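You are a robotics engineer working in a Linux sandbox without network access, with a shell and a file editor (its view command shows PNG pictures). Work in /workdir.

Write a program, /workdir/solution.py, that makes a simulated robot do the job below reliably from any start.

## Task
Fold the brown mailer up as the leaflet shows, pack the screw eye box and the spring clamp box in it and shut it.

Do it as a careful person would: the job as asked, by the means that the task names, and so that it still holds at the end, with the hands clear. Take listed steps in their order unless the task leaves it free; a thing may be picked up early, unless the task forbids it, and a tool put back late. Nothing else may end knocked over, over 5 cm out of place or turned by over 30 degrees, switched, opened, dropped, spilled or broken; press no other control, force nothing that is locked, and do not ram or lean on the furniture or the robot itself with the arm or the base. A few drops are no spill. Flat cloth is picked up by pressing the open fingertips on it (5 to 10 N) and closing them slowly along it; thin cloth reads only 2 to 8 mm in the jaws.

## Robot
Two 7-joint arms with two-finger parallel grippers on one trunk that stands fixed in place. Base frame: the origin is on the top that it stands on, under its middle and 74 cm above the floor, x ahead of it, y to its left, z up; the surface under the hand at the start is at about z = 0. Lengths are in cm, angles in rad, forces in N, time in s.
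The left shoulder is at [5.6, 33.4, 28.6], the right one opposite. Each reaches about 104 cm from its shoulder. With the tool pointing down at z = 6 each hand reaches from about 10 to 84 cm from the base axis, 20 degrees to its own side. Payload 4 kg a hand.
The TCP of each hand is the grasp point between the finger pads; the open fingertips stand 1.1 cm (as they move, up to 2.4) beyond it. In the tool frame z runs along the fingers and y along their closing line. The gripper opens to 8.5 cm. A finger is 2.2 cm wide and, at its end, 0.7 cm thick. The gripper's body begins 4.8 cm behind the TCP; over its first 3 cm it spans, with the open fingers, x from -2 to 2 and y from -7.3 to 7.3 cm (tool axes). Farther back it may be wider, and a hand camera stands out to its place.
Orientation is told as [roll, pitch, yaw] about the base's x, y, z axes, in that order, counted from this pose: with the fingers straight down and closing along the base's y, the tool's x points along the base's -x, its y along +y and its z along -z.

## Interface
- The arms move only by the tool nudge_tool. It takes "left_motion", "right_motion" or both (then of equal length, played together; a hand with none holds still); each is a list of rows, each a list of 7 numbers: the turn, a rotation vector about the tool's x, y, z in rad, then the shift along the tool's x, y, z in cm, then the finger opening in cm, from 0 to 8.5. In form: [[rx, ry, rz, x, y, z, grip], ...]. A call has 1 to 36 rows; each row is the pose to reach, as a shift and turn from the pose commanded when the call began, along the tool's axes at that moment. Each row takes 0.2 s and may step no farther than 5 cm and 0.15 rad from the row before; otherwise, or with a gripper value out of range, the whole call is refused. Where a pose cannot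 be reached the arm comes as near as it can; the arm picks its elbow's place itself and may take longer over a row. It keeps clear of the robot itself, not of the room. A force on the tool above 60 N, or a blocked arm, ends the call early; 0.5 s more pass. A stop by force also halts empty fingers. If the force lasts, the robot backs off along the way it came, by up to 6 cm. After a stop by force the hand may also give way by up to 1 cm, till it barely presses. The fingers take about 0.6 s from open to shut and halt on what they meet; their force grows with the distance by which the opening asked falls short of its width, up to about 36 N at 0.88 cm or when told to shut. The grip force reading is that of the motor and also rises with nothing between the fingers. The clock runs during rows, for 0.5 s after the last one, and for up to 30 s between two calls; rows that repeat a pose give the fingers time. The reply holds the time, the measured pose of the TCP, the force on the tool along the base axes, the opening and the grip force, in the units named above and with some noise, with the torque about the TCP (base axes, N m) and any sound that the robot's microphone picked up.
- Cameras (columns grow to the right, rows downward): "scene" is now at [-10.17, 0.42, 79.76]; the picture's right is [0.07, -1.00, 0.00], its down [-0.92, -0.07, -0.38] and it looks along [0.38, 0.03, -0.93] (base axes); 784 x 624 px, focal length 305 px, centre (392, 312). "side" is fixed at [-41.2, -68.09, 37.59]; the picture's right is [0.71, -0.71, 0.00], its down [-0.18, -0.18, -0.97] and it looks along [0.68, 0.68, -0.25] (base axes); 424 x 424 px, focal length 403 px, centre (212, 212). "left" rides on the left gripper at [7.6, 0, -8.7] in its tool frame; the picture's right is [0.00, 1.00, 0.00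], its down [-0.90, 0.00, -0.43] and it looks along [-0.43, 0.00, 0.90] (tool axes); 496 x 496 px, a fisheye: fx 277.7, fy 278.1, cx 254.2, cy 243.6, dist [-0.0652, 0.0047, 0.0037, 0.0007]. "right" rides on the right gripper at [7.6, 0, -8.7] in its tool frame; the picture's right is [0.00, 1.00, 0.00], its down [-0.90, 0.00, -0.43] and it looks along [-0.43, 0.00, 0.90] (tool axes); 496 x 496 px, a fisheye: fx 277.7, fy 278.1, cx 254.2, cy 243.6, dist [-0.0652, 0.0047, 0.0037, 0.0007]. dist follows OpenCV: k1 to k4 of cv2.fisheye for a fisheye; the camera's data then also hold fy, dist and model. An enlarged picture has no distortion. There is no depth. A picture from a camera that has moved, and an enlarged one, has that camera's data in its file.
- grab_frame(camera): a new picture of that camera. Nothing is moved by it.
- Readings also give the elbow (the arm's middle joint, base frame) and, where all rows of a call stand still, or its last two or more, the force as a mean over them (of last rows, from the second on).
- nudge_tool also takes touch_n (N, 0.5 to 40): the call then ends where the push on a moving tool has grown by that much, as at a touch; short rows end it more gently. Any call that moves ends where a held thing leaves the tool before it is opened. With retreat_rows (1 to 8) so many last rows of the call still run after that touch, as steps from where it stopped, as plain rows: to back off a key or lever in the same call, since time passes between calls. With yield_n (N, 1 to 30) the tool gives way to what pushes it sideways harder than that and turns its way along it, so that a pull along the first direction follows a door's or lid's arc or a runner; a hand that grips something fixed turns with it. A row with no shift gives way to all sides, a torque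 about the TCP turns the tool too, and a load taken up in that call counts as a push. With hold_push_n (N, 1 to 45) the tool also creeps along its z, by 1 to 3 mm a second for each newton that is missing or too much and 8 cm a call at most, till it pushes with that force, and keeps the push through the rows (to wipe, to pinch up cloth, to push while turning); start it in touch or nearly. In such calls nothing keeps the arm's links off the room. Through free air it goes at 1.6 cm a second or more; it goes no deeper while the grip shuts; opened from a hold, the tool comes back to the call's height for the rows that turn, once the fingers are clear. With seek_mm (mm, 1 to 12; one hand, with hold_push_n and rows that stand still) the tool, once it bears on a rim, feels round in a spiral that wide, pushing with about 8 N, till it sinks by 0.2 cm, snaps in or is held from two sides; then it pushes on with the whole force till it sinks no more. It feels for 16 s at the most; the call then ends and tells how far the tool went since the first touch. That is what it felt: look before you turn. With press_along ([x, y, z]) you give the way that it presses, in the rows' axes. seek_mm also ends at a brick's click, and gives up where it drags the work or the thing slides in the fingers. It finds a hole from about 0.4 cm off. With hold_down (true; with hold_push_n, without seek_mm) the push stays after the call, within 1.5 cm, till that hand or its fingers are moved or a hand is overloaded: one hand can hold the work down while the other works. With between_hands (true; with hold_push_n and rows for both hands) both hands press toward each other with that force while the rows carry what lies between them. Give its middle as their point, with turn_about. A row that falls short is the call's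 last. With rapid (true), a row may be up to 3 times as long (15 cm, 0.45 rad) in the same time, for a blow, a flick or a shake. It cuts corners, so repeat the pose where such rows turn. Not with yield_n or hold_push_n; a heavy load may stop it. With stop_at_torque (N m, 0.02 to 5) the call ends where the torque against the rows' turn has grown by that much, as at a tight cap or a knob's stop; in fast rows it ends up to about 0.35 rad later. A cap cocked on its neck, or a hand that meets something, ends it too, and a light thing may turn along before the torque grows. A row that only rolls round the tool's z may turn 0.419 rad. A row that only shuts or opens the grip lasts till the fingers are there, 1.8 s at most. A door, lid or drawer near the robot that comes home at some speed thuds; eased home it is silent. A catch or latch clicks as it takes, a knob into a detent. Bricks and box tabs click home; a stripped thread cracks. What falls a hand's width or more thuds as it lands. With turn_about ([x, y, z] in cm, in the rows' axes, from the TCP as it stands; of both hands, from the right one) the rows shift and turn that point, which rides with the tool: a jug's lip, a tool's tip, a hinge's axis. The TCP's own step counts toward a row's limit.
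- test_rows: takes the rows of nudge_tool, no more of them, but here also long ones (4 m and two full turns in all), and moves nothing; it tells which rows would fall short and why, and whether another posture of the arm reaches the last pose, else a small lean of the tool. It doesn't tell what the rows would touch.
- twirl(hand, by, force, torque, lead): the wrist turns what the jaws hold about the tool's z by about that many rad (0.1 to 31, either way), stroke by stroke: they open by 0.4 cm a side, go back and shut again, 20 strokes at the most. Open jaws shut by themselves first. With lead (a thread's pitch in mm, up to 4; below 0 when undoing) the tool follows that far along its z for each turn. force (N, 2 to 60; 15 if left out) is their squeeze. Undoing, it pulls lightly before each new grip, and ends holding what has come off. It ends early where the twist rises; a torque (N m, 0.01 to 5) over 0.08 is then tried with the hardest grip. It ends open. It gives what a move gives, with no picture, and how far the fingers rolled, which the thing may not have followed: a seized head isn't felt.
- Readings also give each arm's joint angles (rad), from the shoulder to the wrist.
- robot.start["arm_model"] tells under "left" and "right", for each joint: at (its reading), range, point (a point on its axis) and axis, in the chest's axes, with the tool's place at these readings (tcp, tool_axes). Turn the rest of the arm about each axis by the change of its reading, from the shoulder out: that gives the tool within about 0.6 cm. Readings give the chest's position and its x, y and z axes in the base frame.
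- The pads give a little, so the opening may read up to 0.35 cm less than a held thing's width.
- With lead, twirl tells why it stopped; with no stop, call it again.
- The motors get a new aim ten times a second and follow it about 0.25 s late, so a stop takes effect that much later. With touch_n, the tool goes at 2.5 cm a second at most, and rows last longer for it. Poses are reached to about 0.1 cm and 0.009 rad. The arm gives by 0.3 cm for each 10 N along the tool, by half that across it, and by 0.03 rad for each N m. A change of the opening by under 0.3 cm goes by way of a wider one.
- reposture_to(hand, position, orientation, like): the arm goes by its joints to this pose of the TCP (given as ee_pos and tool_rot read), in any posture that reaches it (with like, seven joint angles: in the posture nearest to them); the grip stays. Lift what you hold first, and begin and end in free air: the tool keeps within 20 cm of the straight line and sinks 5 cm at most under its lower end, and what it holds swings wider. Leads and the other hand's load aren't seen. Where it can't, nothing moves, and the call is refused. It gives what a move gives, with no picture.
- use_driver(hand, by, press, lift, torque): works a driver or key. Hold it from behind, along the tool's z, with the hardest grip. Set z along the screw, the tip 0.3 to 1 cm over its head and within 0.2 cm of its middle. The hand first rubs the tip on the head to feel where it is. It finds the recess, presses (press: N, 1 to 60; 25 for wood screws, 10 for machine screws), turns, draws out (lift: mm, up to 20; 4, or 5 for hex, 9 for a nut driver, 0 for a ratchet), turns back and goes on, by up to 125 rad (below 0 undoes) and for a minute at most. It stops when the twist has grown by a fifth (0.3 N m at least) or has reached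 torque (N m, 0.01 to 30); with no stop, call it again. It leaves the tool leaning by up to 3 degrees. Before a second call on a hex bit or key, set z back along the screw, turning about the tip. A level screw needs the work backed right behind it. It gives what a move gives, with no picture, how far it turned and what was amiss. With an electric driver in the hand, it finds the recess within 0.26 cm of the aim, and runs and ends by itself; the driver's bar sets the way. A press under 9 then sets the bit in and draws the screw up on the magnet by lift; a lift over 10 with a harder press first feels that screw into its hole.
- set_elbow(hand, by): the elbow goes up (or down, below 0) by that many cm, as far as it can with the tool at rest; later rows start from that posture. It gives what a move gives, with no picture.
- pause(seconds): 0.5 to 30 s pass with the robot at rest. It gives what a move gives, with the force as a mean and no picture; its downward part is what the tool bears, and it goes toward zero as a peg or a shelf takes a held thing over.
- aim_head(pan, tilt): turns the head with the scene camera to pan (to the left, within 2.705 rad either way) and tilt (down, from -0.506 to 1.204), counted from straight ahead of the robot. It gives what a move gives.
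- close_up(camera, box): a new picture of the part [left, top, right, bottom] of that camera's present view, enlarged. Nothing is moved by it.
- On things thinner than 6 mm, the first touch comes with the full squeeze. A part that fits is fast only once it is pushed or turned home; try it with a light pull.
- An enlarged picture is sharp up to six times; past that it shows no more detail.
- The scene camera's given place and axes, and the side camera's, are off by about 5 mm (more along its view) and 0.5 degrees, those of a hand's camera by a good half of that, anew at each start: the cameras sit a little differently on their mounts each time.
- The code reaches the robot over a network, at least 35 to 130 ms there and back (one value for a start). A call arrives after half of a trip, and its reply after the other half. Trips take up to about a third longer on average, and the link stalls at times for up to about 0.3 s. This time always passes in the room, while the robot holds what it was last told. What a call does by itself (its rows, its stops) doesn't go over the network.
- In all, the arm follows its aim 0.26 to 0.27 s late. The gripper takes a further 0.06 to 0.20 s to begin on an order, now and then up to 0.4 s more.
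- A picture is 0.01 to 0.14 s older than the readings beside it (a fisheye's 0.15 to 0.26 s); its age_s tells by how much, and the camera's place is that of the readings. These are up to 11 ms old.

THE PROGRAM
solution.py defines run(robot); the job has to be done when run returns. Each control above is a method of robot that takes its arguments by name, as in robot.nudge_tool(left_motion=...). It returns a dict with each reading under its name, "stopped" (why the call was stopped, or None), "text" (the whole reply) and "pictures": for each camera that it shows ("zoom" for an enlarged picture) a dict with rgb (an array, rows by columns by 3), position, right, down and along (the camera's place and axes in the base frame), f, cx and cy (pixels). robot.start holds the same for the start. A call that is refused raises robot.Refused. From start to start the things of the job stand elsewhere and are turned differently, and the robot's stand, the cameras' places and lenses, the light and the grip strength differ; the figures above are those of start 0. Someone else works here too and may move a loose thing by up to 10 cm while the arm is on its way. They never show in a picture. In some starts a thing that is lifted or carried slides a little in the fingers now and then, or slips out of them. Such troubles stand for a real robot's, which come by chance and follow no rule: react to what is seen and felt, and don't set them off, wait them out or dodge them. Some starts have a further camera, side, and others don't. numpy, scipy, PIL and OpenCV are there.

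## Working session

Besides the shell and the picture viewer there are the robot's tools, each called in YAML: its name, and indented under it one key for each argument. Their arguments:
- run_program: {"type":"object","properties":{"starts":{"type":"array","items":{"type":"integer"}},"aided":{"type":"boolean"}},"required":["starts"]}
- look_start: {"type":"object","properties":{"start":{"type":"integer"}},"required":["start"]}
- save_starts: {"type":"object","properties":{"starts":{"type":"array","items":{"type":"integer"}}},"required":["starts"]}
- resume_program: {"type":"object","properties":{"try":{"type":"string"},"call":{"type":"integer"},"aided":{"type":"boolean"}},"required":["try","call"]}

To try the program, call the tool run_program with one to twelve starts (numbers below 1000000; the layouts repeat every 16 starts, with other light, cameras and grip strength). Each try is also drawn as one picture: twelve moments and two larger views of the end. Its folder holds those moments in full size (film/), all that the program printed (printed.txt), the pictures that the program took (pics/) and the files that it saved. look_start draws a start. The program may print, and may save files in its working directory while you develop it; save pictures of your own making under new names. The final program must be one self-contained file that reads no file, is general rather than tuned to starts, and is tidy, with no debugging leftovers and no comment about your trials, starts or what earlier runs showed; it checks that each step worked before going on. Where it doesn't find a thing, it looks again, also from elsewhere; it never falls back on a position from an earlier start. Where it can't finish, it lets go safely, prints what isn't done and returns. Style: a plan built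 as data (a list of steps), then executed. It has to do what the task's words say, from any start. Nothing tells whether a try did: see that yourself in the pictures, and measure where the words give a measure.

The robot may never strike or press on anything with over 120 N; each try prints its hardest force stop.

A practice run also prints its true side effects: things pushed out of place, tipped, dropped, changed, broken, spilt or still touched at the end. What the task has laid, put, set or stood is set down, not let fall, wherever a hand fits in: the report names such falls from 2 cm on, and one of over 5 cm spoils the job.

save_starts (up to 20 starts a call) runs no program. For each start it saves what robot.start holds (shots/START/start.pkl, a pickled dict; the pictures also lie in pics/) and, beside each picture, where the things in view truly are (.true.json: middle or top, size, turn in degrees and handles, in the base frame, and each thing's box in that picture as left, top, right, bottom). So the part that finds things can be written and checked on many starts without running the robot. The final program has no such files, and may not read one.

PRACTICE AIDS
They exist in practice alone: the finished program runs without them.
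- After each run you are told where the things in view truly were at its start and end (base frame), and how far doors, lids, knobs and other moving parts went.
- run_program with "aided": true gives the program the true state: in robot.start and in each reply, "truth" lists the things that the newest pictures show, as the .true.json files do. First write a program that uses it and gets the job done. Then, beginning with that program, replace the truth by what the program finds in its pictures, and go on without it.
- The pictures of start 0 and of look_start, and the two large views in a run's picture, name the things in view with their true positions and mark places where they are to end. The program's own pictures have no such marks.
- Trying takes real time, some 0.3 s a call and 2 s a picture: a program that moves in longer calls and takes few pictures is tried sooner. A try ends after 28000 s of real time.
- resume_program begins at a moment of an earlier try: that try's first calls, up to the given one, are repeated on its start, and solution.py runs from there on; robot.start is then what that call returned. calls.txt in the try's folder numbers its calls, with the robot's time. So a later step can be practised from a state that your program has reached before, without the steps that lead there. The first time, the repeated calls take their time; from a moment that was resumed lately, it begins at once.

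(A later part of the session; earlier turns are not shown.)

run_program:
  starts: [102,103,104,105,106,107,108,111,112,116]
  aided: true

```text
start 102: the program ran to its end; ended at 667 s after 406 calls; force stops 1, the hardest at 60 N; side effects: none; picture: runs/073_start102/film.png
truly, at the start (base frame, cm): brown mailer middle [18.6, -8.3, 0.2], turned 125.0 degrees; screw eye box middle [22.0, -36.3, 1.0], turned 154.0 degrees; brown mailer inside top [18.3, -8.5, 0.3], turned 125.0 degrees; spring clamp box middle [15.4, 28.3, 0.9], turned -100.0 degrees; brown mailer front wall middle [25.3, -3.6, 0.2], turned to 0.0 degrees (shut 90.0, open 0.0); brown mailer left front ear middle [31.7, -13.0, 0.2], turned to -0.0 degrees (shut 90.0, open 0.0); brown mailer right front ear middle [18.6, 5.6, 0.2], turned to -0.0 degrees (shut 90.0, open 0.0); brown mailer left outer wall middle [25.6, -18.2, 0.2], turned to -0.0 degrees (shut 90.0, open 0.0); brown mailer left wall top middle [27.4, -20.7, 0.2], turned to 0.0 degrees (shut 90.0, open 0.0); brown mailer right outer wall middle [11.6, 1.6, 0.2], turned to -0.0 degrees (shut 90.0, open 0.0); brown mailer left inner wall middle [29.1, -23.2, 0.2], turned to 0.0 degrees (shut 90.0, open 0.0); brown mailer right wall top middle [9.9, 4.1, 0.2], turned to 0.0 degrees (shut 90.0, open 0.0); brown mailer back wall middle [12.0, -13.0, 0.2], turned to -0.0 degrees (shut 90.0, open 0.0); brown mailer right inner wall middle [8.1, 6.6, 0.2], turned to 0.0 degrees (shut 90.0, open 0.0); brown mailer left back ear middle [18.6, -22.2, 0.2], turned to 0.0 degrees (shut 90.0, open 0.0); brown mailer right back ear middle [5.5, -3.7, 0.2], turned to 0.0 degrees (shut 90.0, open 0.0)
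truly, at the end (base frame, cm): brown mailer middle [26.2, -4.2, 0.2], turned 79.0 degrees; screw eye box middle [25.3, -7.7, 1.3], turned 167.0 degrees; brown mailer inside top [25.8, -4.1, 0.3], turned 79.0 degrees; spring clamp box middle [26.4, -1.0, 1.2], turned 169.0 degrees; brown mailer right wall top middle [27.9, 4.7, 5.7], turned to 82.3 degrees (shut 90.0, open 0.0); brown mailer left wall top middle [24.5, -13.0, 5.7], turned to 81.9 degrees (shut 90.0, open 0.0); brown mailer right lid wing middle [27.8, 3.9, 3.4], turned to 88.8 degrees (shut 90.0, open 0.0); brown mailer left front ear middle [27.5, -13.6, 2.8], turned to 89.5 degrees (shut 90.0, open 0.0); brown mailer right back ear middle [25.0, 5.3, 2.7], turned to 89.5 degrees (shut 90.0, open 0.0); brown mailer right outer wall middle [28.0, 5.0, 2.9], turned to 89.5 degrees (shut 90.0, open 0.0); brown mailer right inner wall middle [27.9, 4.3, 3.0], turned to 96.9 degrees (shut 90.0, open 0.0); brown mailer left lid wing middle [24.6, -12.2, 3.4], turned to 88.8 degrees (shut 90.0, open 0.0); brown mailer left outer wall middle [24.4, -13.3, 2.9], turned to 89.5 degrees (shut 90.0, open 0.0); brown mailer left inner wall middle [24.6, -12.6, 3.0], turned to 97.2 degrees (shut 90.0, open 0.0); brown mailer right front ear middle [31.0, 4.1, 2.8], turned to 89.5 degrees (shut 90.0, open 0.0); brown mailer lid middle [26.2, -4.2, 5.4], turned to 91.1 degrees (shut 90.0, open 0.0)
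truly, parts that move: brown mailer front wall turns from 90 (shut) to 0 (open) degrees: 0 at the start, 0 to 149.8 on the way, 88.9 at the end; brown mailer left front ear turns from 90 (shut) to 0 (open) degrees: -0 at the start, -30.6 to 161.3 on the way, 89.5 at the end; brown mailer right front ear turns from 90 (shut) to 0 (open) degrees: -0 at the start, -30.6 to 159.9 on the way, 89.5 at the end; brown mailer left outer wall turns from 90 (shut) to 0 (open) degrees: -0 at the start, -0 to 90.4 on the way, 89.5 at the end; brown mailer left wall top turns from 90 (shut) to 0 (open) degrees: 0 at the start, -0.1 to 82.1 on the way, 81.9 at the end; brown mailer right outer wall turns from 90 (shut) to 0 (open) degrees: -0 at the start, -0 to 90.5 on the way, 89.5 at the end; brown mailer left inner wall turns from 90 (shut) to 0 (open) degrees: 0 at the start, 0 to 103.6 on the way, 97.2 at the end; brown mailer right wall top turns from 90 (shut) to 0 (open) degrees: 0 at the start, -0.2 to 82.3 on the way, 82.3 at the end
A setback: an arm stopped short (stopped in row 3 (left hand): the force on the tool passed its limit at 60 N (the readings are from after the stop); the commanded pose is now the measured one).
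The mailer is packed and shut.

start 103: the program ran to its end; ended at 564 s after 334 calls; force stops 0; side effects: none; picture: runs/073_start103/film.png
truly, at the start (base frame, cm): brown mailer middle [26.3, -26.3, 0.2], turned 122.0 degrees; screw eye box middle [22.0, -56.4, 1.0], turned -105.0 degrees; brown mailer inside top [25.9, -26.5, 0.3], turned 122.0 degrees; spring clamp box middle [8.3, 10.7, 0.9], turned -157.0 degrees; brown mailer left lid wing middle [17.8, -43.5, 0.2], turned to 0.0 degrees (shut 90.0, open 0.0); brown mailer front wall middle [33.2, -22.0, 0.2], turned to 0.0 degrees (shut 90.0, open 0.0); brown mailer left back ear middle [25.4, -40.2, 0.2], turned to 0.0 degrees (shut 90.0, open 0.0); brown mailer right front ear middle [27.1, -12.4, 0.2], turned to -0.0 degrees (shut 90.0, open 0.0); brown mailer tuck flap middle [6.1, -38.8, 0.2], turned to -0.0 degrees (shut 90.0, open 0.0); brown mailer left front ear middle [39.1, -31.7, 0.2], turned to -0.0 degrees (shut 90.0, open 0.0); brown mailer left inner wall middle [35.9, -41.8, 0.2], turned to 0.0 degrees (shut 90.0, open 0.0); brown mailer lid middle [12.5, -34.8, 0.2], turned to -0.0 degrees (shut 90.0, open 0.0); brown mailer left wall top middle [34.3, -39.2, 0.2], turned to 0.0 degrees (shut 90.0, open 0.0)
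truly, at the end (base frame, cm): brown mailer middle [29.8, 7.7, 0.2], turned 95.0 degrees; screw eye box middle [29.9, 3.8, 1.3], turned 1.0 degrees; brown mailer inside top [29.4, 7.6, 0.3], turned 95.0 degrees; spring clamp box middle [28.9, 10.7, 1.2], turned -175.0 degrees; brown mailer left wall top middle [30.6, -1.3, 5.7], turned to 83.6 degrees (shut 90.0, open 0.0); brown mailer left lid wing middle [30.5, -0.5, 3.4], turned to 88.8 degrees (shut 90.0, open 0.0); brown mailer left inner wall middle [30.6, -0.9, 3.0], turned to 95.6 degrees (shut 90.0, open 0.0); brown mailer left outer wall middle [30.7, -1.6, 2.9], turned to 89.5 degrees (shut 90.0, open 0.0); brown mailer left back ear middle [27.7, -1.6, 2.7], turned to 89.5 degrees (shut 90.0, open 0.0); brown mailer left front ear middle [33.7, -1.0, 2.8], turned to 89.5 degrees (shut 90.0, open 0.0); brown mailer lid middle [29.8, 7.7, 5.4], turned to 91.1 degrees (shut 90.0, open 0.0); brown mailer right wall top middle [28.9, 16.7, 5.7], turned to 81.7 degrees (shut 90.0, open 0.0); brown mailer back wall middle [24.5, 7.2, 2.9], turned to 91.4 degrees (shut 90.0, open 0.0); brown mailer front wall middle [35.2, 8.2, 2.9], turned to 89.0 degrees (shut 90.0, open 0.0); brown mailer tuck flap middle [34.9, 8.2, 2.8], turned to 88.4 degrees (shut 90.0, open 0.0); brown mailer right front ear middle [32.0, 16.9, 2.8], turned to 89.5 degrees (shut 90.0, open 0.0)
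truly, parts that move: brown mailer left lid wing turns from 90 (shut) to 0 (open) degrees: 0 at the start, -0.2 to 90.4 on the way, 88.8 at the end; brown mailer front wall turns from 90 (shut) to 0 (open) degrees: 0 at the start, 0 to 150.4 on the way, 89 at the end; brown mailer left back ear turns from 90 (shut) to 0 (open) degrees: 0 at the start, -67.2 to 155.2 on the way, 89.5 at the end; brown mailer right front ear turns from 90 (shut) to 0 (open) degrees: -0 at the start, -32.6 to 160.4 on the way, 89.5 at the end; brown mailer tuck flap turns from 90 (shut) to 0 (open) degrees: -0 at the start, -1 to 109.9 on the way, 88.4 at the end; brown mailer left front ear turns from 90 (shut) to 0 (open) degrees: -0 at the start, -32.6 to 160.7 on the way, 89.5 at the end; brown mailer left inner wall turns from 90 (shut) to 0 (open) degrees: 0 at the start, 0 to 98 on the way, 95.6 at the end; brown mailer lid turns from 90 (shut) to 0 (open) degrees: -0 at the start, -3.1 to 91.1 on the way, 91.1 at the end
The mailer is packed and shut.

start 104: the program ran to its end; ended at 678 s after 392 calls; force stops 0; side effects: none; picture: runs/073_start104/film.png
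truly, at the start (base frame, cm): brown mailer middle [16.8, -8.2, 0.2], turned -142.0 degrees; screw eye box middle [19.5, -45.4, 1.0], turned 116.0 degrees; brown mailer inside top [17.1, -8.5, 0.3], turned -142.0 degrees; spring clamp box middle [14.5, 21.2, 0.9], turned 42.0 degrees; brown mailer left inner wall middle [31.2, 3.0, 0.2], turned to 0.0 degrees (shut 90.0, open 0.0); brown mailer left lid wing middle [34.9, -14.7, 0.2], turned to 0.0 degrees (shut 90.0, open 0.0); brown mailer left back ear middle [30.7, -7.5, 0.2], turned to 0.0 degrees (shut 90.0, open 0.0); brown mailer left wall top middle [28.8, 1.2, 0.2], turned to 0.0 degrees (shut 90.0, open 0.0); brown mailer left outer wall middle [26.4, -0.7, 0.2], turned to -0.0 degrees (shut 90.0, open 0.0)
truly, at the end (base frame, cm): brown mailer middle [24.9, -3.9, 0.2], turned 85.0 degrees; screw eye box middle [24.2, -6.9, 1.3], turned 173.0 degrees; brown mailer inside top [24.5, -3.8, 0.3], turned 85.0 degrees; spring clamp box middle [24.8, -0.6, 1.2], turned 174.0 degrees; brown mailer right wall top middle [25.7, 5.1, 5.7], turned to 81.4 degrees (shut 90.0, open 0.0); brown mailer left wall top middle [24.1, -12.8, 5.7], turned to 81.9 degrees (shut 90.0, open 0.0); brown mailer right lid wing middle [25.6, 4.4, 3.4], turned to 88.8 degrees (shut 90.0, open 0.0); brown mailer right outer wall middle [25.8, 5.5, 2.9], turned to 89.6 degrees (shut 90.0, open 0.0); brown mailer right inner wall middle [25.7, 4.8, 3.1], turned to 97.8 degrees (shut 90.0, open 0.0); brown mailer left front ear middle [27.2, -13.1, 2.8], turned to 89.5 degrees (shut 90.0, open 0.0); brown mailer right back ear middle [22.8, 5.4, 2.7], turned to 89.5 degrees (shut 90.0, open 0.0); brown mailer left lid wing middle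 [24.1, -12.1, 3.4], turned to 88.8 degrees (shut 90.0, open 0.0); brown mailer left outer wall middle [24.0, -13.2, 2.9], turned to 89.5 degrees (shut 90.0, open 0.0); brown mailer left inner wall middle [24.1, -12.5, 3.0], turned to 97.3 degrees (shut 90.0, open 0.0); brown mailer right front ear middle [28.8, 4.8, 2.8], turned to 89.5 degrees (shut 90.0, open 0.0); brown mailer lid middle [24.9, -3.8, 5.4], turned to 91.1 degrees (shut 90.0, open 0.0)
truly, parts that move: brown mailer left inner wall turns from 90 (shut) to 0 (open) degrees: 0 at the start, -0.1 to 109.5 on the way, 97.3 at the end; brown mailer left lid wing turns from 90 (shut) to 0 (open) degrees: 0 at the start, 0 to 89.8 on the way, 88.8 at the end; brown mailer left back ear turns from 90 (shut) to 0 (open) degrees: 0 at the start, -68.4 to 156.2 on the way, 89.5 at the end; brown mailer left wall top turns from 90 (shut) to 0 (open) degrees: 0 at the start, -0.1 to 86.1 on the way, 81.9 at the end; brown mailer left outer wall turns from 90 (shut) to 0 (open) degrees: -0 at the start, -0.1 to 90.5 on the way, 89.5 at the end; brown mailer right lid wing turns from 90 (shut) to 0 (open) degrees: 0 at the start, -0.3 to 89.4 on the way, 88.8 at the end; brown mailer tuck flap turns from 90 (shut) to 0 (open) degrees: -0 at the start, -0 to 110.1 on the way, 88.4 at the end; brown mailer lid turns from 90 (shut) to 0 (open) degrees: -0 at the start, -3.4 to 91.2 on the way, 91.1 at the end
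A setback: the screw eye box is not between the fingers.
The mailer is packed and shut.

start 105: the program ran to its end; ended at 740 s after 421 calls; force stops 0; side effects: none; picture: runs/073_start105/film.png
truly, at the start (base frame, cm): brown mailer middle [16.8, -9.3, 0.2], turned 104.0 degrees; screw eye box middle [25.4, -35.2, 1.0], turned 150.0 degrees; brown mailer inside top [16.4, -9.4, 0.3], turned 104.0 degrees; spring clamp box middle [13.0, 23.8, 0.9], turned 67.0 degrees
truly, at the end (base frame, cm): brown mailer middle [25.0, -5.0, 0.2], turned 76.0 degrees; screw eye box middle [23.6, -8.7, 1.3], turned 163.0 degrees; brown mailer inside top [24.6, -4.9, 0.3], turned 76.0 degrees; spring clamp box middle [25.1, -2.0, 1.2], turned 166.0 degrees; brown mailer right wall top middle [27.1, 3.8, 5.7], turned to 81.1 degrees (shut 90.0, open 0.0); brown mailer left wall top middle [22.8, -13.7, 5.7], turned to 80.3 degrees (shut 90.0, open 0.0); brown mailer right lid wing middle [26.9, 3.0, 3.4], turned to 88.8 degrees (shut 90.0, open 0.0); brown mailer right back ear middle [24.3, 4.5, 2.7], turned to 89.5 degrees (shut 90.0, open 0.0); brown mailer right outer wall middle [27.2, 4.1, 2.9], turned to 89.6 degrees (shut 90.0, open 0.0); brown mailer right inner wall middle [27.1, 3.4, 3.1], turned to 98.0 degrees (shut 90.0, open 0.0); brown mailer left front ear middle [25.8, -14.5, 2.8], turned to 89.5 degrees (shut 90.0, open 0.0); brown mailer left lid wing middle [23.0, -13.0, 3.4], turned to 88.8 degrees (shut 90.0, open 0.0); brown mailer right front ear middle [30.1, 3.1, 2.8], turned to 89.5 degrees (shut 90.0, open 0.0); brown mailer lid middle [25.0, -5.0, 5.4], turned to 91.1 degrees (shut 90.0, open 0.0); brown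 mailer left inner wall middle [22.9, -13.4, 3.1], turned to 98.9 degrees (shut 90.0, open 0.0); brown mailer left outer wall middle [22.8, -14.0, 2.9], turned to 89.6 degrees (shut 90.0, open 0.0)
truly, parts that move: brown mailer left inner wall turns from 90 (shut) to 0 (open) degrees: 0 at the start, 0 to 110.3 on the way, 98.9 at the end; brown mailer left wall top turns from 90 (shut) to 0 (open) degrees: 0 at the start, 0 to 80.5 on the way, 80.3 at the end; brown mailer left front ear turns from 90 (shut) to 0 (open) degrees: -0 at the start, -28.6 to 160.9 on the way, 89.5 at the end; brown mailer left outer wall turns from 90 (shut) to 0 (open) degrees: -0 at the start, -0 to 90.4 on the way, 89.6 at the end; brown mailer left back ear turns from 90 (shut) to 0 (open) degrees: 0 at the start, -69.3 to 156.9 on the way, 89.5 at the end; brown mailer left lid wing turns from 90 (shut) to 0 (open) degrees: 0 at the start, 0 to 90 on the way, 88.8 at the end; brown mailer front wall turns from 90 (shut) to 0 (open) degrees: 0 at the start, 0 to 149.2 on the way, 89 at the end; brown mailer back wall turns from 90 (shut) to 0 (open) degrees: -0 at the start, -0 to 159.7 on the way, 91.4 at the end
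The mailer is packed and shut.

start 106: the program ran to its end; ended at 817 s after 470 calls; force stops 0; side effects: none; picture: runs/073_start106/film.png
truly, at the start (base frame, cm): brown mailer middle [33.5, 41.2, 0.2], turned 99.0 degrees; screw eye box middle [55.4, 52.7, 1.0], turned -155.0 degrees; brown mailer inside top [33.1, 41.1, 0.3], turned 99.0 degrees; spring clamp box middle [20.1, 15.7, 0.9], turned -155.0 degrees; leaflet middle [52.5, 10.1, 13.3], turned -143.0 degrees; brown mailer right front ear middle [39.6, 53.7, 0.2], turned to -0.0 degrees (shut 90.0, open 0.0); brown mailer right inner wall middle [30.5, 59.2, 0.2], turned to 0.0 degrees (shut 90.0, open 0.0); brown mailer right wall top middle [31.0, 56.2, 0.2], turned to 0.0 degrees (shut 90.0, open 0.0); brown mailer right outer wall middle [31.5, 53.1, 0.2], turned to -0.0 degrees (shut 90.0, open 0.0); brown mailer front wall middle [41.5, 42.5, 0.2], turned to 0.0 degrees (shut 90.0, open 0.0); brown mailer left inner wall middle [36.5, 23.2, 0.2], turned to 0.0 degrees (shut 90.0, open 0.0); brown mailer right back ear middle [23.8, 51.1, 0.2], turned to 0.0 degrees (shut 90.0, open 0.0); brown mailer left wall top middle [36.0, 26.2, 0.2], turned to 0.0 degrees (shut 90.0, open 0.0); brown mailer left outer wall middle [35.5, 29.3, 0.2], turned to -0.0 degrees (shut 90.0, open 0.0); brown mailer left back ear middle [27.5, 28.7, 0.2], turned to 0.0 degrees (shut 90.0, open 0.0); brown mailer back wall middle [25.5, 39.9, 0.2], turned to -0.0 degrees (shut 90.0, open 0.0)
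truly, at the end (base frame, cm): brown mailer middle [29.0, 27.0, 0.2], turned 95.0 degrees; screw eye box middle [29.0, 23.0, 1.3], turned 2.0 degrees; brown mailer inside top [28.6, 27.0, 0.3], turned 95.0 degrees; spring clamp box middle [28.4, 29.7, 1.2], turned -174.0 degrees; brown mailer left wall top middle [29.8, 18.0, 5.7], turned to 80.9 degrees (shut 90.0, open 0.0); brown mailer left lid wing middle [29.7, 18.8, 3.4], turned to 88.8 degrees (shut 90.0, open 0.0); brown mailer left outer wall middle [29.9, 17.7, 2.9], turned to 89.6 degrees (shut 90.0, open 0.0); brown mailer left inner wall middle [29.8, 18.4, 3.1], turned to 98.2 degrees (shut 90.0, open 0.0); brown mailer left front ear middle [32.9, 18.3, 2.8], turned to 89.5 degrees (shut 90.0, open 0.0); brown mailer left back ear middle [26.9, 17.8, 2.7], turned to 89.5 degrees (shut 90.0, open 0.0); brown mailer lid middle [29.0, 27.0, 5.4], turned to 91.1 degrees (shut 90.0, open 0.0); brown mailer right wall top middle [28.2, 36.0, 5.7], turned to 81.3 degrees (shut 90.0, open 0.0); leaflet middle [52.5, 10.1, 13.3], turned -143.0 degrees; brown mailer right front ear middle [31.3, 36.3, 2.8], turned to 89.5 degrees (shut 90.0, open 0.0); brown mailer front wall middle [34.5, 27.5, 2.9], turned to 89.0 degrees (shut 90.0, open 0.0); brown mailer right lid wing middle [28.3, 35.2, 3.4], turned to 88.8 degrees (shut 90.0, open 0.0)
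truly, parts that move: brown mailer right front ear turns from 90 (shut) to 0 (open) degrees: -0 at the start, -32.5 to 156.3 on the way, 89.5 at the end; brown mailer right inner wall turns from 90 (shut) to 0 (open) degrees: 0 at the start, 0 to 105.3 on the way, 97.9 at the end; brown mailer right wall top turns from 90 (shut) to 0 (open) degrees: 0 at the start, 0 to 82.2 on the way, 81.3 at the end; brown mailer right outer wall turns from 90 (shut) to 0 (open) degrees: -0 at the start, -0 to 90.4 on the way, 89.5 at the end; brown mailer front wall turns from 90 (shut) to 0 (open) degrees: 0 at the start, 0 to 150.4 on the way, 89 at the end; brown mailer left inner wall turns from 90 (shut) to 0 (open) degrees: 0 at the start, 0 to 104.3 on the way, 98.2 at the end; brown mailer right back ear turns from 90 (shut) to 0 (open) degrees: 0 at the start, -64.2 to 161.5 on the way, 89.5 at the end; brown mailer left wall top turns from 90 (shut) to 0 (open) degrees: 0 at the start, -0.3 to 81 on the way, 80.9 at the end
A setback: the screw eye box is not between the fingers.
The mailer is packed and shut.

start 107: the program ran to its end; ended at 637 s after 381 calls; force stops 0; side effects: none; picture: runs/073_start107/film.png
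truly, at the start (base frame, cm): brown mailer middle [20.4, 2.4, 0.2], turned 159.0 degrees; screw eye box middle [22.1, -36.5, 1.0], turned 140.0 degrees; brown mailer inside top [20.3, 2.0, 0.3], turned 159.0 degrees; spring clamp box middle [16.8, 24.1, 0.9], turned 125.0 degrees; brown mailer left front ear middle [33.9, 5.8, 0.2], turned to -0.0 degrees (shut 90.0, open 0.0); brown mailer left inner wall middle [37.5, -4.1, 0.2], turned to -0.0 degrees (shut 90.0, open 0.0); brown mailer left wall top middle [34.6, -3.0, 0.2], turned to -0.0 degrees (shut 90.0, open 0.0); brown mailer left outer wall middle [31.7, -1.9, 0.2], turned to -0.0 degrees (shut 90.0, open 0.0); brown mailer front wall middle [23.3, 10.0, 0.2], turned to 0.0 degrees (shut 90.0, open 0.0); brown mailer left back ear middle [28.2, -9.2, 0.2], turned to 0.0 degrees (shut 90.0, open 0.0); brown mailer left lid wing middle [24.2, -16.4, 0.2], turned to 0.0 degrees (shut 90.0, open 0.0); brown mailer back wall middle [17.5, -5.3, 0.2], turned to -0.0 degrees (shut 90.0, open 0.0); brown mailer right front ear middle [12.6, 13.9, 0.2], turned to -0.0 degrees (shut 90.0, open 0.0); brown mailer lid middle [14.7, -12.8, 0.2], turned to -0.0 degrees (shut 90.0, open 0.0); brown mailer tuck flap middle [12.0, -19.9, 0.2], turned to -0.0 degrees (shut 90.0, open 0.0); brown mailer right outer wall middle [9.1, 6.6, 0.2], turned to -0.0 degrees (shut 90.0, open 0.0)
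truly, at the end (base frame, cm): brown mailer middle [24.7, -3.6, 0.2], turned 84.0 degrees; screw eye box middle [23.9, -7.3, 1.3], turned 169.0 degrees; brown mailer inside top [24.3, -3.6, 0.3], turned 84.0 degrees; spring clamp box middle [24.6, -0.7, 1.2], turned 172.0 degrees; brown mailer right wall top middle [25.7, 5.4, 5.7], turned to 82.3 degrees (shut 90.0, open 0.0); brown mailer left wall top middle [23.6, -12.6, 5.7], turned to 82.7 degrees (shut 90.0, open 0.0); brown mailer right lid wing middle [25.6, 4.6, 3.4], turned to 88.8 degrees (shut 90.0, open 0.0); brown mailer right outer wall middle [25.7, 5.7, 2.9], turned to 89.5 degrees (shut 90.0, open 0.0); brown mailer right inner wall middle [25.6, 5.0, 3.0], turned to 96.9 degrees (shut 90.0, open 0.0); brown mailer right back ear middle [22.7, 5.7, 2.7], turned to 89.5 degrees (shut 90.0, open 0.0); brown mailer left front ear middle [26.7, -12.9, 2.8], turned to 89.5 degrees (shut 90.0, open 0.0); brown mailer left lid wing middle [23.7, -11.8, 3.4], turned to 88.8 degrees (shut 90.0, open 0.0); brown mailer right front ear middle [28.7, 5.0, 2.8], turned to 89.5 degrees (shut 90.0, open 0.0); brown mailer left outer wall middle [23.6, -12.9, 2.9], turned to 89.5 degrees (shut 90.0, open 0.0); brown mailer left inner wall middle [23.7, -12.2, 3.0], turned to 96.5 degrees (shut 90.0, open 0.0); brown mailer lid middle [24.6, -3.6, 5.4], turned to 91.1 degrees (shut 90.0, open 0.0)
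truly, parts that move: brown mailer left front ear turns from 90 (shut) to 0 (open) degrees: -0 at the start, -35.1 to 158.4 on the way, 89.5 at the end; brown mailer left inner wall turns from 90 (shut) to 0 (open) degrees: -0 at the start, -0 to 105.4 on the way, 96.5 at the end; brown mailer left wall top turns from 90 (shut) to 0 (open) degrees: -0 at the start, -0 to 82.7 on the way, 82.7 at the end; brown mailer left outer wall turns from 90 (shut) to 0 (open) degrees: -0 at the start, -0 to 90.4 on the way, 89.5 at the end; brown mailer front wall turns from 90 (shut) to 0 (open) degrees: 0 at the start, 0 to 151.2 on the way, 89 at the end; brown mailer left back ear turns from 90 (shut) to 0 (open) degrees: 0 at the start, -69.2 to 156 on the way, 89.5 at the end; brown mailer left lid wing turns from 90 (shut) to 0 (open) degrees: 0 at the start, 0 to 90.1 on the way, 88.8 at the end; brown mailer back wall turns from 90 (shut) to 0 (open) degrees: -0 at the start, -0 to 159.7 on the way, 91.4 at the end
The mailer is packed and shut.

start 108: the program ran to its end; ended at 730 s after 430 calls; force stops 0; side effects: none; picture: runs/073_start108/film.png
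truly, at the start (base frame, cm): brown mailer middle [21.4, 1.7, 0.2], turned 92.0 degrees; screw eye box middle [17.0, 37.5, 1.0], turned 147.0 degrees; brown mailer inside top [21.0, 1.7, 0.3], turned 92.0 degrees; spring clamp box middle [28.3, -35.4, 0.9], turned 3.0 degrees; leaflet middle [49.4, 1.3, 13.3], turned -96.0 degrees; brown mailer left front ear middle [29.9, -9.3, 0.2], turned to -0.0 degrees (shut 90.0, open 0.0); brown mailer left inner wall middle [22.2, -16.5, 0.2], turned to 0.0 degrees (shut 90.0, open 0.0); brown mailer left wall top middle [22.0, -13.4, 0.2], turned to 0.0 degrees (shut 90.0, open 0.0); brown mailer right front ear middle [28.9, 13.4, 0.2], turned to -0.0 degrees (shut 90.0, open 0.0); brown mailer left outer wall middle [21.9, -10.4, 0.2], turned to -0.0 degrees (shut 90.0, open 0.0); brown mailer front wall middle [29.5, 2.1, 0.2], turned to 0.0 degrees (shut 90.0, open 0.0); brown mailer right inner wall middle [20.6, 19.9, 0.2], turned to 0.0 degrees (shut 90.0, open 0.0); brown mailer right wall top middle [20.8, 16.9, 0.2], turned to 0.0 degrees (shut 90.0, open 0.0); brown mailer right outer wall middle [20.9, 13.8, 0.2], turned to -0.0 degrees (shut 90.0, open 0.0); brown mailer left back ear middle [13.9, -10.0, 0.2], turned to 0.0 degrees (shut 90.0, open 0.0); brown mailer back wall middle [13.2, 1.4, 0.2], turned to -0.0 degrees (shut 90.0, open 0.0)
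truly, at the end (base frame, cm): brown mailer middle [21.1, 3.5, 0.2], turned 98.0 degrees; screw eye box middle [21.3, -0.4, 1.3], turned -175.0 degrees; brown mailer inside top [20.7, 3.4, 0.3], turned 98.0 degrees; spring clamp box middle [20.1, 6.2, 1.2], turned 8.0 degrees; brown mailer left wall top middle [22.4, -5.5, 5.7], turned to 81.7 degrees (shut 90.0, open 0.0); brown mailer left lid wing middle [22.3, -4.7, 3.4], turned to 88.8 degrees (shut 90.0, open 0.0); brown mailer left inner wall middle [22.4, -5.1, 3.1], turned to 97.5 degrees (shut 90.0, open 0.0); brown mailer left outer wall middle [22.5, -5.8, 2.9], turned to 89.5 degrees (shut 90.0, open 0.0); brown mailer left back ear middle [19.5, -5.9, 2.7], turned to 89.5 degrees (shut 90.0, open 0.0); brown mailer left front ear middle [25.5, -5.0, 2.8], turned to 89.5 degrees (shut 90.0, open 0.0); brown mailer lid middle [21.1, 3.5, 5.4], turned to 91.1 degrees (shut 90.0, open 0.0); brown mailer back wall middle [15.9, 2.7, 2.9], turned to 91.4 degrees (shut 90.0, open 0.0); brown mailer front wall middle [26.6, 4.2, 2.9], turned to 88.3 degrees (shut 90.0, open 0.0); brown mailer tuck flap middle [26.2, 4.2, 2.8], turned to 88.4 degrees (shut 90.0, open 0.0); brown mailer right wall top middle [19.8, 12.4, 5.7], turned to 85.9 degrees (shut 90.0, open 0.0); brown mailer right front ear middle [22.9, 12.8, 2.8], turned to 89.5 degrees (shut 90.0, open 0.0)
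truly, parts that move: brown mailer left front ear turns from 90 (shut) to 0 (open) degrees: -0 at the start, -31.6 to 161.2 on the way, 89.5 at the end; brown mailer left inner wall turns from 90 (shut) to 0 (open) degrees: 0 at the start, 0 to 108.1 on the way, 97.5 at the end; brown mailer left wall top turns from 90 (shut) to 0 (open) degrees: 0 at the start, 0 to 81.7 on the way, 81.7 at the end; brown mailer right front ear turns from 90 (shut) to 0 (open) degrees: -0 at the start, -31.6 to 162.1 on the way, 89.5 at the end; brown mailer left outer wall turns from 90 (shut) to 0 (open) degrees: -0 at the start, -0 to 90.5 on the way, 89.5 at the end; brown mailer front wall turns from 90 (shut) to 0 (open) degrees: 0 at the start, 0 to 150.1 on the way, 88.3 at the end; brown mailer right inner wall turns from 90 (shut) to 0 (open) degrees: 0 at the start, 0 to 104.3 on the way, 93.4 at the end; brown mailer right wall top turns from 90 (shut) to 0 (open) degrees: 0 at the start, -0.2 to 86.1 on the way, 85.9 at the end
The mailer is packed and shut.

start 111: the program ran to its end; ended at 873 s after 495 calls; force stops 0; side effects: none; picture: runs/073_start111/film.png
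truly, at the start (base frame, cm): brown mailer middle [19.5, 4.0, 0.2], turned 46.0 degrees; screw eye box middle [19.4, 37.4, 1.0], turned 152.0 degrees; brown mailer inside top [19.2, 4.3, 0.3], turned 46.0 degrees; spring clamp box middle [18.6, -34.1, 0.9], turned 35.0 degrees; leaflet middle [45.3, -4.7, 13.3], turned -95.0 degrees; brown mailer right inner wall middle [32.3, 17.0, 0.2], turned to 0.0 degrees (shut 90.0, open 0.0); brown mailer right wall top middle [30.2, 14.9, 0.2], turned to 0.0 degrees (shut 90.0, open 0.0); brown mailer right outer wall middle [28.0, 12.7, 0.2], turned to -0.0 degrees (shut 90.0, open 0.0); brown mailer right front ear middle [33.2, 6.5, 0.2], turned to -0.0 degrees (shut 90.0, open 0.0); brown mailer right back ear middle [21.7, 17.7, 0.2], turned to 0.0 degrees (shut 90.0, open 0.0); brown mailer front wall middle [25.3, -1.7, 0.2], turned to 0.0 degrees (shut 90.0, open 0.0); brown mailer right lid wing middle [15.1, 22.7, 0.2], turned to 0.0 degrees (shut 90.0, open 0.0); brown mailer left front ear middle [17.3, -9.7, 0.2], turned to -0.0 degrees (shut 90.0, open 0.0); brown mailer back wall middle [13.7, 9.7, 0.2], turned to -0.0 degrees (shut 90.0, open 0.0); brown mailer lid middle [8.0, 15.3, 0.2], turned to -0.0 degrees (shut 90.0, open 0.0); brown mailer left outer wall middle [11.1, -4.6, 0.2], turned to -0.0 degrees (shut 90.0, open 0.0)
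truly, at the end (base frame, cm): brown mailer middle [20.3, -4.0, 0.2], turned 79.0 degrees; screw eye box middle [19.1, -7.1, 1.3], turned -10.0 degrees; brown mailer inside top [19.9, -3.9, 0.3], turned 79.0 degrees; spring clamp box middle [20.7, -0.9, 1.2], turned -12.0 degrees; brown mailer right wall top middle [22.1, 4.8, 5.7], turned to 82.0 degrees (shut 90.0, open 0.0); brown mailer left wall top middle [18.5, -12.9, 5.7], turned to 89.9 degrees (shut 90.0, open 0.0); brown mailer right lid wing middle [21.9, 4.1, 3.4], turned to 88.8 degrees (shut 90.0, open 0.0); brown mailer right inner wall middle [22.0, 4.5, 3.0], turned to 97.2 degrees (shut 90.0, open 0.0); brown mailer right outer wall middle [22.1, 5.2, 2.9], turned to 89.5 degrees (shut 90.0, open 0.0); brown mailer right back ear middle [19.1, 5.4, 2.7], turned to 89.5 degrees (shut 90.0, open 0.0); brown mailer right front ear middle [25.1, 4.2, 2.9], turned to 89.5 degrees (shut 90.0, open 0.0); brown mailer lid middle [20.3, -4.0, 5.4], turned to 91.1 degrees (shut 90.0, open 0.0); brown mailer left front ear middle [21.6, -13.5, 2.9], turned to 89.4 degrees (shut 90.0, open 0.0); brown mailer left lid wing middle [18.6, -12.1, 3.4], turned to 88.8 degrees (shut 90.0, open 0.0); leaflet middle [45.3, -4.7, 13.3], turned -95.0 degrees; brown mailer left outer wall middle [18.4, -13.2, 2.9], turned to 89.5 degrees (shut 90.0, open 0.0)
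truly, parts that move: brown mailer right inner wall turns from 90 (shut) to 0 (open) degrees: 0 at the start, 0 to 103.9 on the way, 97.2 at the end; brown mailer right wall top turns from 90 (shut) to 0 (open) degrees: 0 at the start, 0 to 82.1 on the way, 82 at the end; brown mailer right outer wall turns from 90 (shut) to 0 (open) degrees: -0 at the start, -0 to 90.5 on the way, 89.5 at the end; brown mailer right front ear turns from 90 (shut) to 0 (open) degrees: -0 at the start, -32.8 to 157.5 on the way, 89.5 at the end; brown mailer right back ear turns from 90 (shut) to 0 (open) degrees: 0 at the start, -69.2 to 158.5 on the way, 89.5 at the end; brown mailer front wall turns from 90 (shut) to 0 (open) degrees: 0 at the start, 0 to 150.5 on the way, 87.5 at the end; brown mailer right lid wing turns from 90 (shut) to 0 (open) degrees: 0 at the start, -0.3 to 90.4 on the way, 88.8 at the end; brown mailer left front ear turns from 90 (shut) to 0 (open) degrees: -0 at the start, -32.8 to 162 on the way, 89.4 at the end
A setback: the back crease did not take.
The mailer is packed and shut.

start 112: the program ran to its end; ended at 815 s after 498 calls; force stops 0; side effects: none; picture: runs/073_start112/film.png
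truly, at the start (base frame, cm): brown mailer middle [13.2, 4.9, 0.2], turned -89.0 degrees; screw eye box middle [29.3, 31.7, 1.0], turned 101.0 degrees; brown mailer inside top [13.6, 4.9, 0.3], turned -89.0 degrees; spring clamp box middle [29.6, -36.1, 0.9], turned -131.0 degrees; leaflet middle [51.7, 7.4, 13.3], turned -88.0 degrees; brown mailer right lid wing middle [29.6, -5.1, 0.2], turned to 0.0 degrees (shut 90.0, open 0.0); brown mailer tuck flap middle [36.9, 5.2, 0.2], turned to -0.0 degrees (shut 90.0, open 0.0); brown mailer left lid wing middle [29.3, 15.3, 0.2], turned to 0.0 degrees (shut 90.0, open 0.0); brown mailer lid middle [29.3, 5.1, 0.2], turned to -0.0 degrees (shut 90.0, open 0.0); brown mailer right back ear middle [21.4, -6.3, 0.2], turned to 0.0 degrees (shut 90.0, open 0.0); brown mailer left back ear middle [21.0, 16.4, 0.2], turned to 0.0 degrees (shut 90.0, open 0.0); brown mailer back wall middle [21.3, 5.0, 0.2], turned to -0.0 degrees (shut 90.0, open 0.0); brown mailer right inner wall middle [13.5, -13.3, 0.2], turned to 0.0 degrees (shut 90.0, open 0.0)
truly, at the end (base frame, cm): brown mailer middle [24.7, -4.9, 0.2], turned 85.0 degrees; screw eye box middle [24.0, -8.2, 1.3], turned 172.0 degrees; brown mailer inside top [24.3, -4.9, 0.3], turned 85.0 degrees; spring clamp box middle [24.5, -1.8, 1.2], turned 174.0 degrees; brown mailer right wall top middle [25.5, 4.1, 5.7], turned to 81.1 degrees (shut 90.0, open 0.0); brown mailer left wall top middle [23.9, -13.9, 5.7], turned to 83.4 degrees (shut 90.0, open 0.0); brown mailer right lid wing middle [25.4, 3.3, 3.4], turned to 88.8 degrees (shut 90.0, open 0.0); brown mailer right outer wall middle [25.5, 4.4, 2.9], turned to 89.6 degrees (shut 90.0, open 0.0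); brown mailer right inner wall middle [25.5, 3.7, 3.1], turned to 98.0 degrees (shut 90.0, open 0.0); brown mailer right back ear middle [22.5, 4.3, 2.7], turned to 89.5 degrees (shut 90.0, open 0.0); brown mailer left front ear middle [27.0, -14.2, 2.8], turned to 89.5 degrees (shut 90.0, open 0.0); brown mailer left lid wing middle [24.0, -13.1, 3.4], turned to 88.8 degrees (shut 90.0, open 0.0); brown mailer right front ear middle [28.6, 3.8, 2.8], turned to 89.5 degrees (shut 90.0, open 0.0); brown mailer left outer wall middle [23.9, -14.2, 2.9], turned to 89.5 degrees (shut 90.0, open 0.0); brown mailer left inner wall middle [24.0, -13.5, 3.0], turned to 95.8 degrees (shut 90.0, open 0.0); brown mailer lid middle [24.7, -4.9, 5.4], turned to 91.1 degrees (shut 90.0, open 0.0)
truly, parts that move: brown mailer right lid wing turns from 90 (shut) to 0 (open) degrees: 0 at the start, 0 to 90.3 on the way, 88.8 at the end; brown mailer tuck flap turns from 90 (shut) to 0 (open) degrees: -0 at the start, -0.1 to 109.6 on the way, 88.4 at the end; brown mailer left lid wing turns from 90 (shut) to 0 (open) degrees: 0 at the start, -1 to 89.2 on the way, 88.8 at the end; brown mailer lid turns from 90 (shut) to 0 (open) degrees: -0 at the start, -3.2 to 91.1 on the way, 91.1 at the end; brown mailer right back ear turns from 90 (shut) to 0 (open) degrees: 0 at the start, -70.8 to 157.2 on the way, 89.5 at the end; brown mailer left back ear turns from 90 (shut) to 0 (open) degrees: 0 at the start, -70.8 to 156.7 on the way, 89.5 at the end; brown mailer back wall turns from 90 (shut) to 0 (open) degrees: -0 at the start, -0 to 160.2 on the way, 91.4 at the end; brown mailer right inner wall turns from 90 (shut) to 0 (open) degrees: 0 at the start, 0 to 108.8 on the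 way, 98 at the end
The mailer is packed and shut.

start 116: the program ran to its end; ended at 843 s after 508 calls; force stops 0; side effects: none; picture: runs/073_start116/film.png
truly, at the start (base frame, cm): brown mailer middle [10.4, 14.2, 0.2], turned -93.0 degrees; screw eye box middle [21.9, 37.4, 1.0], turned -122.0 degrees; brown mailer inside top [10.8, 14.2, 0.3], turned -93.0 degrees; spring clamp box middle [24.9, -23.0, 0.9], turned -160.0 degrees; leaflet middle [45.1, -1.4, 13.3], turned -100.0 degrees; brown mailer tuck flap middle [34.1, 12.9, 0.2], turned to -0.0 degrees (shut 90.0, open 0.0); brown mailer right lid wing middle [26.0, 3.1, 0.2], turned to 0.0 degrees (shut 90.0, open 0.0); brown mailer lid middle [26.5, 13.3, 0.2], turned to -0.0 degrees (shut 90.0, open 0.0); brown mailer right back ear middle [17.8, 2.4, 0.2], turned to 0.0 degrees (shut 90.0, open 0.0); brown mailer back wall middle [18.5, 13.7, 0.2], turned to -0.0 degrees (shut 90.0, open 0.0); brown mailer left lid wing middle [27.2, 23.5, 0.2], turned to 0.0 degrees (shut 90.0, open 0.0); brown mailer left back ear middle [19.0, 25.1, 0.2], turned to 0.0 degrees (shut 90.0, open 0.0); brown mailer right outer wall middle [9.7, 2.1, 0.2], turned to -0.0 degrees (shut 90.0, open 0.0); brown mailer right wall top middle [9.5, -1.0, 0.2], turned to 0.0 degrees (shut 90.0, open 0.0); brown mailer right inner wall middle [9.4, -4.0, 0.2], turned to 0.0 degrees (shut 90.0, open 0.0); brown mailer left outer wall middle [11.1, 26.3, 0.2], turned to -0.0 degrees (shut 90.0, open 0.0)
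truly, at the end (base frame, cm): brown mailer middle [20.7, 0.1, 0.2], turned 92.0 degrees; screw eye box middle [20.4, -3.7, 1.3], turned -179.0 degrees; brown mailer inside top [20.3, 0.1, 0.3], turned 92.0 degrees; spring clamp box middle [19.8, 3.3, 1.2], turned 1.0 degrees; brown mailer left wall top middle [21.0, -8.9, 5.7], turned to 84.9 degrees (shut 90.0, open 0.0); brown mailer left lid wing middle [20.9, -8.1, 3.4], turned to 88.8 degrees (shut 90.0, open 0.0); brown mailer left outer wall middle [21.0, -9.3, 2.9], turned to 89.5 degrees (shut 90.0, open 0.0); brown mailer left inner wall middle [21.0, -8.5, 3.0], turned to 94.3 degrees (shut 90.0, open 0.0); brown mailer left front ear middle [24.1, -8.8, 2.9], turned to 89.4 degrees (shut 90.0, open 0.0); brown mailer left back ear middle [18.0, -9.0, 2.7], turned to 89.5 degrees (shut 90.0, open 0.0); brown mailer lid middle [20.6, 0.1, 5.4], turned to 91.1 degrees (shut 90.0, open 0.0); leaflet middle [45.1, -1.4, 13.3], turned -100.0 degrees; brown mailer right wall top middle [20.3, 9.1, 5.7], turned to 81.1 degrees (shut 90.0, open 0.0); brown mailer back wall middle [15.3, -0.1, 2.9], turned to 91.4 degrees (shut 90.0, open 0.0); brown mailer front wall middle [26.2, 0.3, 2.9], turned to 87.7 degrees (shut 90.0, open 0.0); brown mailer tuck flap middle [25.8, 0.3, 2.8], turned to 88.4 degrees (shut 90.0, open 0.0)
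truly, parts that move: brown mailer tuck flap turns from 90 (shut) to 0 (open) degrees: -0 at the start, -0 to 111.4 on the way, 88.4 at the end; brown mailer right lid wing turns from 90 (shut) to 0 (open) degrees: 0 at the start, 0 to 90.6 on the way, 88.8 at the end; brown mailer lid turns from 90 (shut) to 0 (open) degrees: -0 at the start, -4.5 to 91.1 on the way, 91.1 at the end; brown mailer right back ear turns from 90 (shut) to 0 (open) degrees: 0 at the start, -71.3 to 150 on the way, 89.5 at the end; brown mailer back wall turns from 90 (shut) to 0 (open) degrees: -0 at the start, -0 to 160.4 on the way, 91.4 at the end; brown mailer left lid wing turns from 90 (shut) to 0 (open) degrees: 0 at the start, -0.1 to 89.8 on the way, 88.8 at the end; brown mailer left back ear turns from 90 (shut) to 0 (open) degrees: 0 at the start, -71.3 to 158.5 on the way, 89.5 at the end; brown mailer right outer wall turns from 90 (shut) to 0 (open) degrees: -0 at the start, -0 to 90.4 on the way, 89.5 at the end
The mailer is packed and shut.
```

```bash
cd /workdir; ./sm 073 120 | grep -v "^END"; n=$(grep -a TROUBLE runs/073_start102/log.txt | awk '{print $2}'); ./ln 073 102 $((n-14)) $((n+30)) 170
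```

```text
== runs/073_start102
   ! 68 stopped in row 3 (left hand): the force on the tool passed its limit at 60 N (the readings are from after the st
TROUBLE 68 raise the front wall press an arm stopped short (stopped in row 3 (left hand): the force on the tool passed i
== runs/073_start103
== runs/073_start104
TROUBLE 249 pack the screw eye box feel the screw eye box is not between the fingers
== runs/073_start105
== runs/073_start106
TROUBLE 24 raise the front wall feel the screw eye box is not between the fingers
== runs/073_start107
== runs/073_start108
   unseen 0 screw eye box (np.int64(15), 17, 0)
   unseen 3 screw eye box (np.int64(15), 15, 0)
== runs/073_start111
TROUBLE 143 raise the back wall see_folded the back crease did not take
== runs/073_start112
== runs/073_start116
#58 reach L[1.6 2.8 3.9] g6.5 R[-2.5 -10.1 4.2] g3.5 
#61 look err[-0 -0.1 0.1] 482/499,0.01
#62 L[1.7 2.9 1.5] g6.5 R[-2.5 -10.2 1] g3.5 
#65 press L[1.7 2.7 0.2] F[1 5 32] g6.8 
#66 press R[-2.5 -10 0.2] F[0 0 4] g3.5 
 ! 68 stopped in row 3 (left hand): the force on the tool passed its limit at 60 N (the readings are from after the stop); the commanded pose is now the measured one
TROUBLE 68 raise the front wall press an arm stopped short (stopped in row 3 (left hand): the force on the tool passed its limit at 60 N (the readings are from after the 
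#68 press R[-2.4 -9.2 0.2] g3.5 
#68 find_edge R[-2.4 -9.2 0.2] g3.5 
#77 reach L[1.5 2.5 4] g6.5 R[-2.6 -10.2 4.1] g3.5 
#80 look err[-0 -0.1 0.2] 478/490,0.01
#81 L[1.8 2.8 1.4] g6.5 R[-2.5 -10.1 1] g3.5 
#85 press L[1.7 2.6 0.2] F[0 4 34] g6.8 
#86 press R[-2.5 -10 0.2] F[0 0 4] g3.5 
#88 press R[-2.5 -9 0.2] F[-1 -12 2] g3.7 
#89 R[-2.6 -7.4 4] F[-1 -9 3] g3.6 FW=44 
#90 R[-5.5 -4.7 4.1] F[0 -5 -2] g3.6 FW=75 
#91 R[-5.5 -5.4 1.5] F[0 3 0] g0.3 FW=89 
 ! 92 stopped in row 3 (left hand): the held thing left the tool; the commanded pose is now the measured one
#93 L[2.1 2.9 8.9] g6.6 
#93 take R[-5.4 -5.4 1.5] F[0 1 8] g0.3 gf34 
#93 finish raise the front wall 
#96 carry err[0.1 0 0.3] 
#97 R[-5.1 -8.2 9] g5.0 gf0 err[0.1 -1.2 0.3] FW=51 
```

```bash
cd /workdir && n=$(grep -a TROUBLE runs/073_start111/log.txt | awk '{print $2}'); ./ln 073 111 $((n-24)) $((n+36)) 170
```

```text
#119 L[5.5 -8.3 8.9] g5.0 gf0 err[0.1 -1.4 -1.1] FW=51 
#121 reach R[-6 -8.9 9.1] g7.5 err[0.1 -1.4 -1.1] 
#124 look err[-0 -0 -0.4] 283/329,0.01
#125 R[-5.4 -5.5 1.5] g0.3 FW=89 
#125 take R[-5.4 -5.5 1.5] g0.3 gf5 
#127 carry err[-0.1 0.2 -0.1] 
#131 reach L[10.1 16.8 9] g8.5 
#134 look err[-0.1 -0.2 -0.6] 274/322,0.01
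#135 L[10.6 16.3 9] g8.5 R[-5.5 -5.3 3.3] g0.3 gf6 FW=84 
#136 L[10.4 14.6 2.5] g8.5 BW=4 L=3 
#137 L[10.2 13.7 7.9] g8.5 R[-5.4 -5.4 1.5] F[0 0 2] g0.3 gf5 BW=0 FW=89 L=0 
#138 L[10.1 -2.9 20.1] g5.0 
#140 L[10.2 16.7 14] g8.5 
TROUBLE 143 raise the back wall see_folded the back crease did not take
#143 see_folded 225/267,0.01
#153 reach R[-5.6 -8 8.8] g7.6 FW=51 
#156 look err[-0 -0 -0.3] 316/371,0.00
#157 R[-5.5 -5.4 1.5] F[1 0 2] g0.3 FW=89 
#157 take R[-5.5 -5.4 1.5] F[1 0 2] g0.3 gf11 
#158 reach L[10 16.9 9.1] g8.5 
#161 look err[-0 -0 -0.6] 243/287,0.00
#162 L[10.6 16.5 9] g8.5 R[-5.7 -5.3 3.3] g0.3 gf10 FW=86 LOW=3 LWT=3 
#163 L[10.6 15.3 2.6] F[2 4 -1] g8.5 LIW=3 
#164 L[10.4 14 7.8] g8.5 R[-5.5 -5.2 1.5] g0.3 gf10 BW=7 FW=103 L=5 
#165 L[10.2 -0 20.2] F[0 2 1] g5.0 err[-0.3 2.1 2.4] BW=39 FW=140 LFE=-7 L=11 RFE=-7 
#167 L[10.5 16.7 14] g8.5 BW=12 FW=90 LFE=-1 LOW=0 L=-1 RFE=-1 
#170 see_folded 241/264,0.00
#170 finish raise the back wall 
#172 carry err[0 0 -0.3] 
#173 R[-5.3 -6.9 9.1] g5.0 gf0 FW=80 
#175 reach L[9.9 22.6 6.9] R[-18.8 0 4] g7.6 
#178 look err[-0 -0.1 -0.6] 158/178,0.00
#179 L[9.8 22.7 0.7] R[-18.9 0.2 1.4] g7.6 
```

```bash
cd /workdir && grep -a "^   !.*passed its limit" runs/06*/log.txt runs/07*/log.txt | sed -E 's/\(the readings.*//' | cut -c6-140; python3 qq.py 073_start102 62 70; sed -n '66,71p' runs/073_start102/calls.txt; grep -ah "take .*g0\.[23] gf" runs/07[023]*/log.txt | grep -ao "gf[0-9]*" | sort | uniq -c | sort -k2.3n | awk '{printf "%s:%s ", $2, $1}'
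```

```text
065_start11/log.txt:   ! 45 stopped in row 5 (right hand): the force on the tool passed its limit at 60 N 
065_start4/log.txt:   ! 223 stopped in row 4 (right hand): the force on the tool passed its limit at 60 N 
065_start4/log.txt:   ! 245 stopped in row 5 (right hand): the force on the tool passed its limit at 60 N 
066_start35/log.txt:   ! 242 stopped in row 14 (left hand): the force on the tool passed its limit at 64 N 
072_start96/log.txt:   ! 245 stopped in row 3 (left hand): the force on the tool passed its limit at 60 N 
073_start102/log.txt:   ! 68 stopped in row 3 (left hand): the force on the tool passed its limit at 60 N 
62 nudge l [15.1 -8.4  3.3] j7 -149/-156 drift 1 r [28.6 -4.4  3.2] j7 -102/-106 drift 0 gap 5.5/5.4
63 nudge l [15.3 -8.4  2.1] j7 -148/-156 drift 1 gap 5.3/5.1
64 nudge gap 5.4/5.3
65 nudge gap 5.3/5.0
66 nudge r [28.4 -4.5  2.5] j7 -102/-106 drift 0 gap 5.2/4.8
67 nudge r [27.7 -5.1  2.5] j7 -102/-106 drift 0 gap 4.4/4.1
68 nudge l [15.4 -8.2  2.2] j7 -148/-157 drift 1 r [27.6 -5.2  2.5] j7 -102/-106 drift 0 gap 4.1/3.8
69 nudge l [15.2 -7.9  8.3] j7 -148/-157 drift 2 gap 3.8/3.8
70 nudge r [27.9 -4.9  9.2] j7 -103/-106 drift 0 gap 4.8/4.4
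66 112.5 s nudge_tool
67 114.1 s nudge_tool
68 115.1 s nudge_tool
69 117.1 s nudge_tool
70 119.1 s nudge_tool
71 121.3 s nudge_tool
gf11:1 gf17:1 gf19:1 gf23:1 gf40:1 gf6:1 gf13:2 gf33:2 gf5:2 gf14:3 gf15:3 gf38:3 gf25:4 gf10:5 gf21:5 gf29:5 gf31:5 gf35:5 gf36:5 gf20:6 gf18:7 gf24:7 gf30:7 gf39:7 gf16:9 gf26:11 gf28:11 gf22:13 gf32:14 gf34:17 gf27:22 
```

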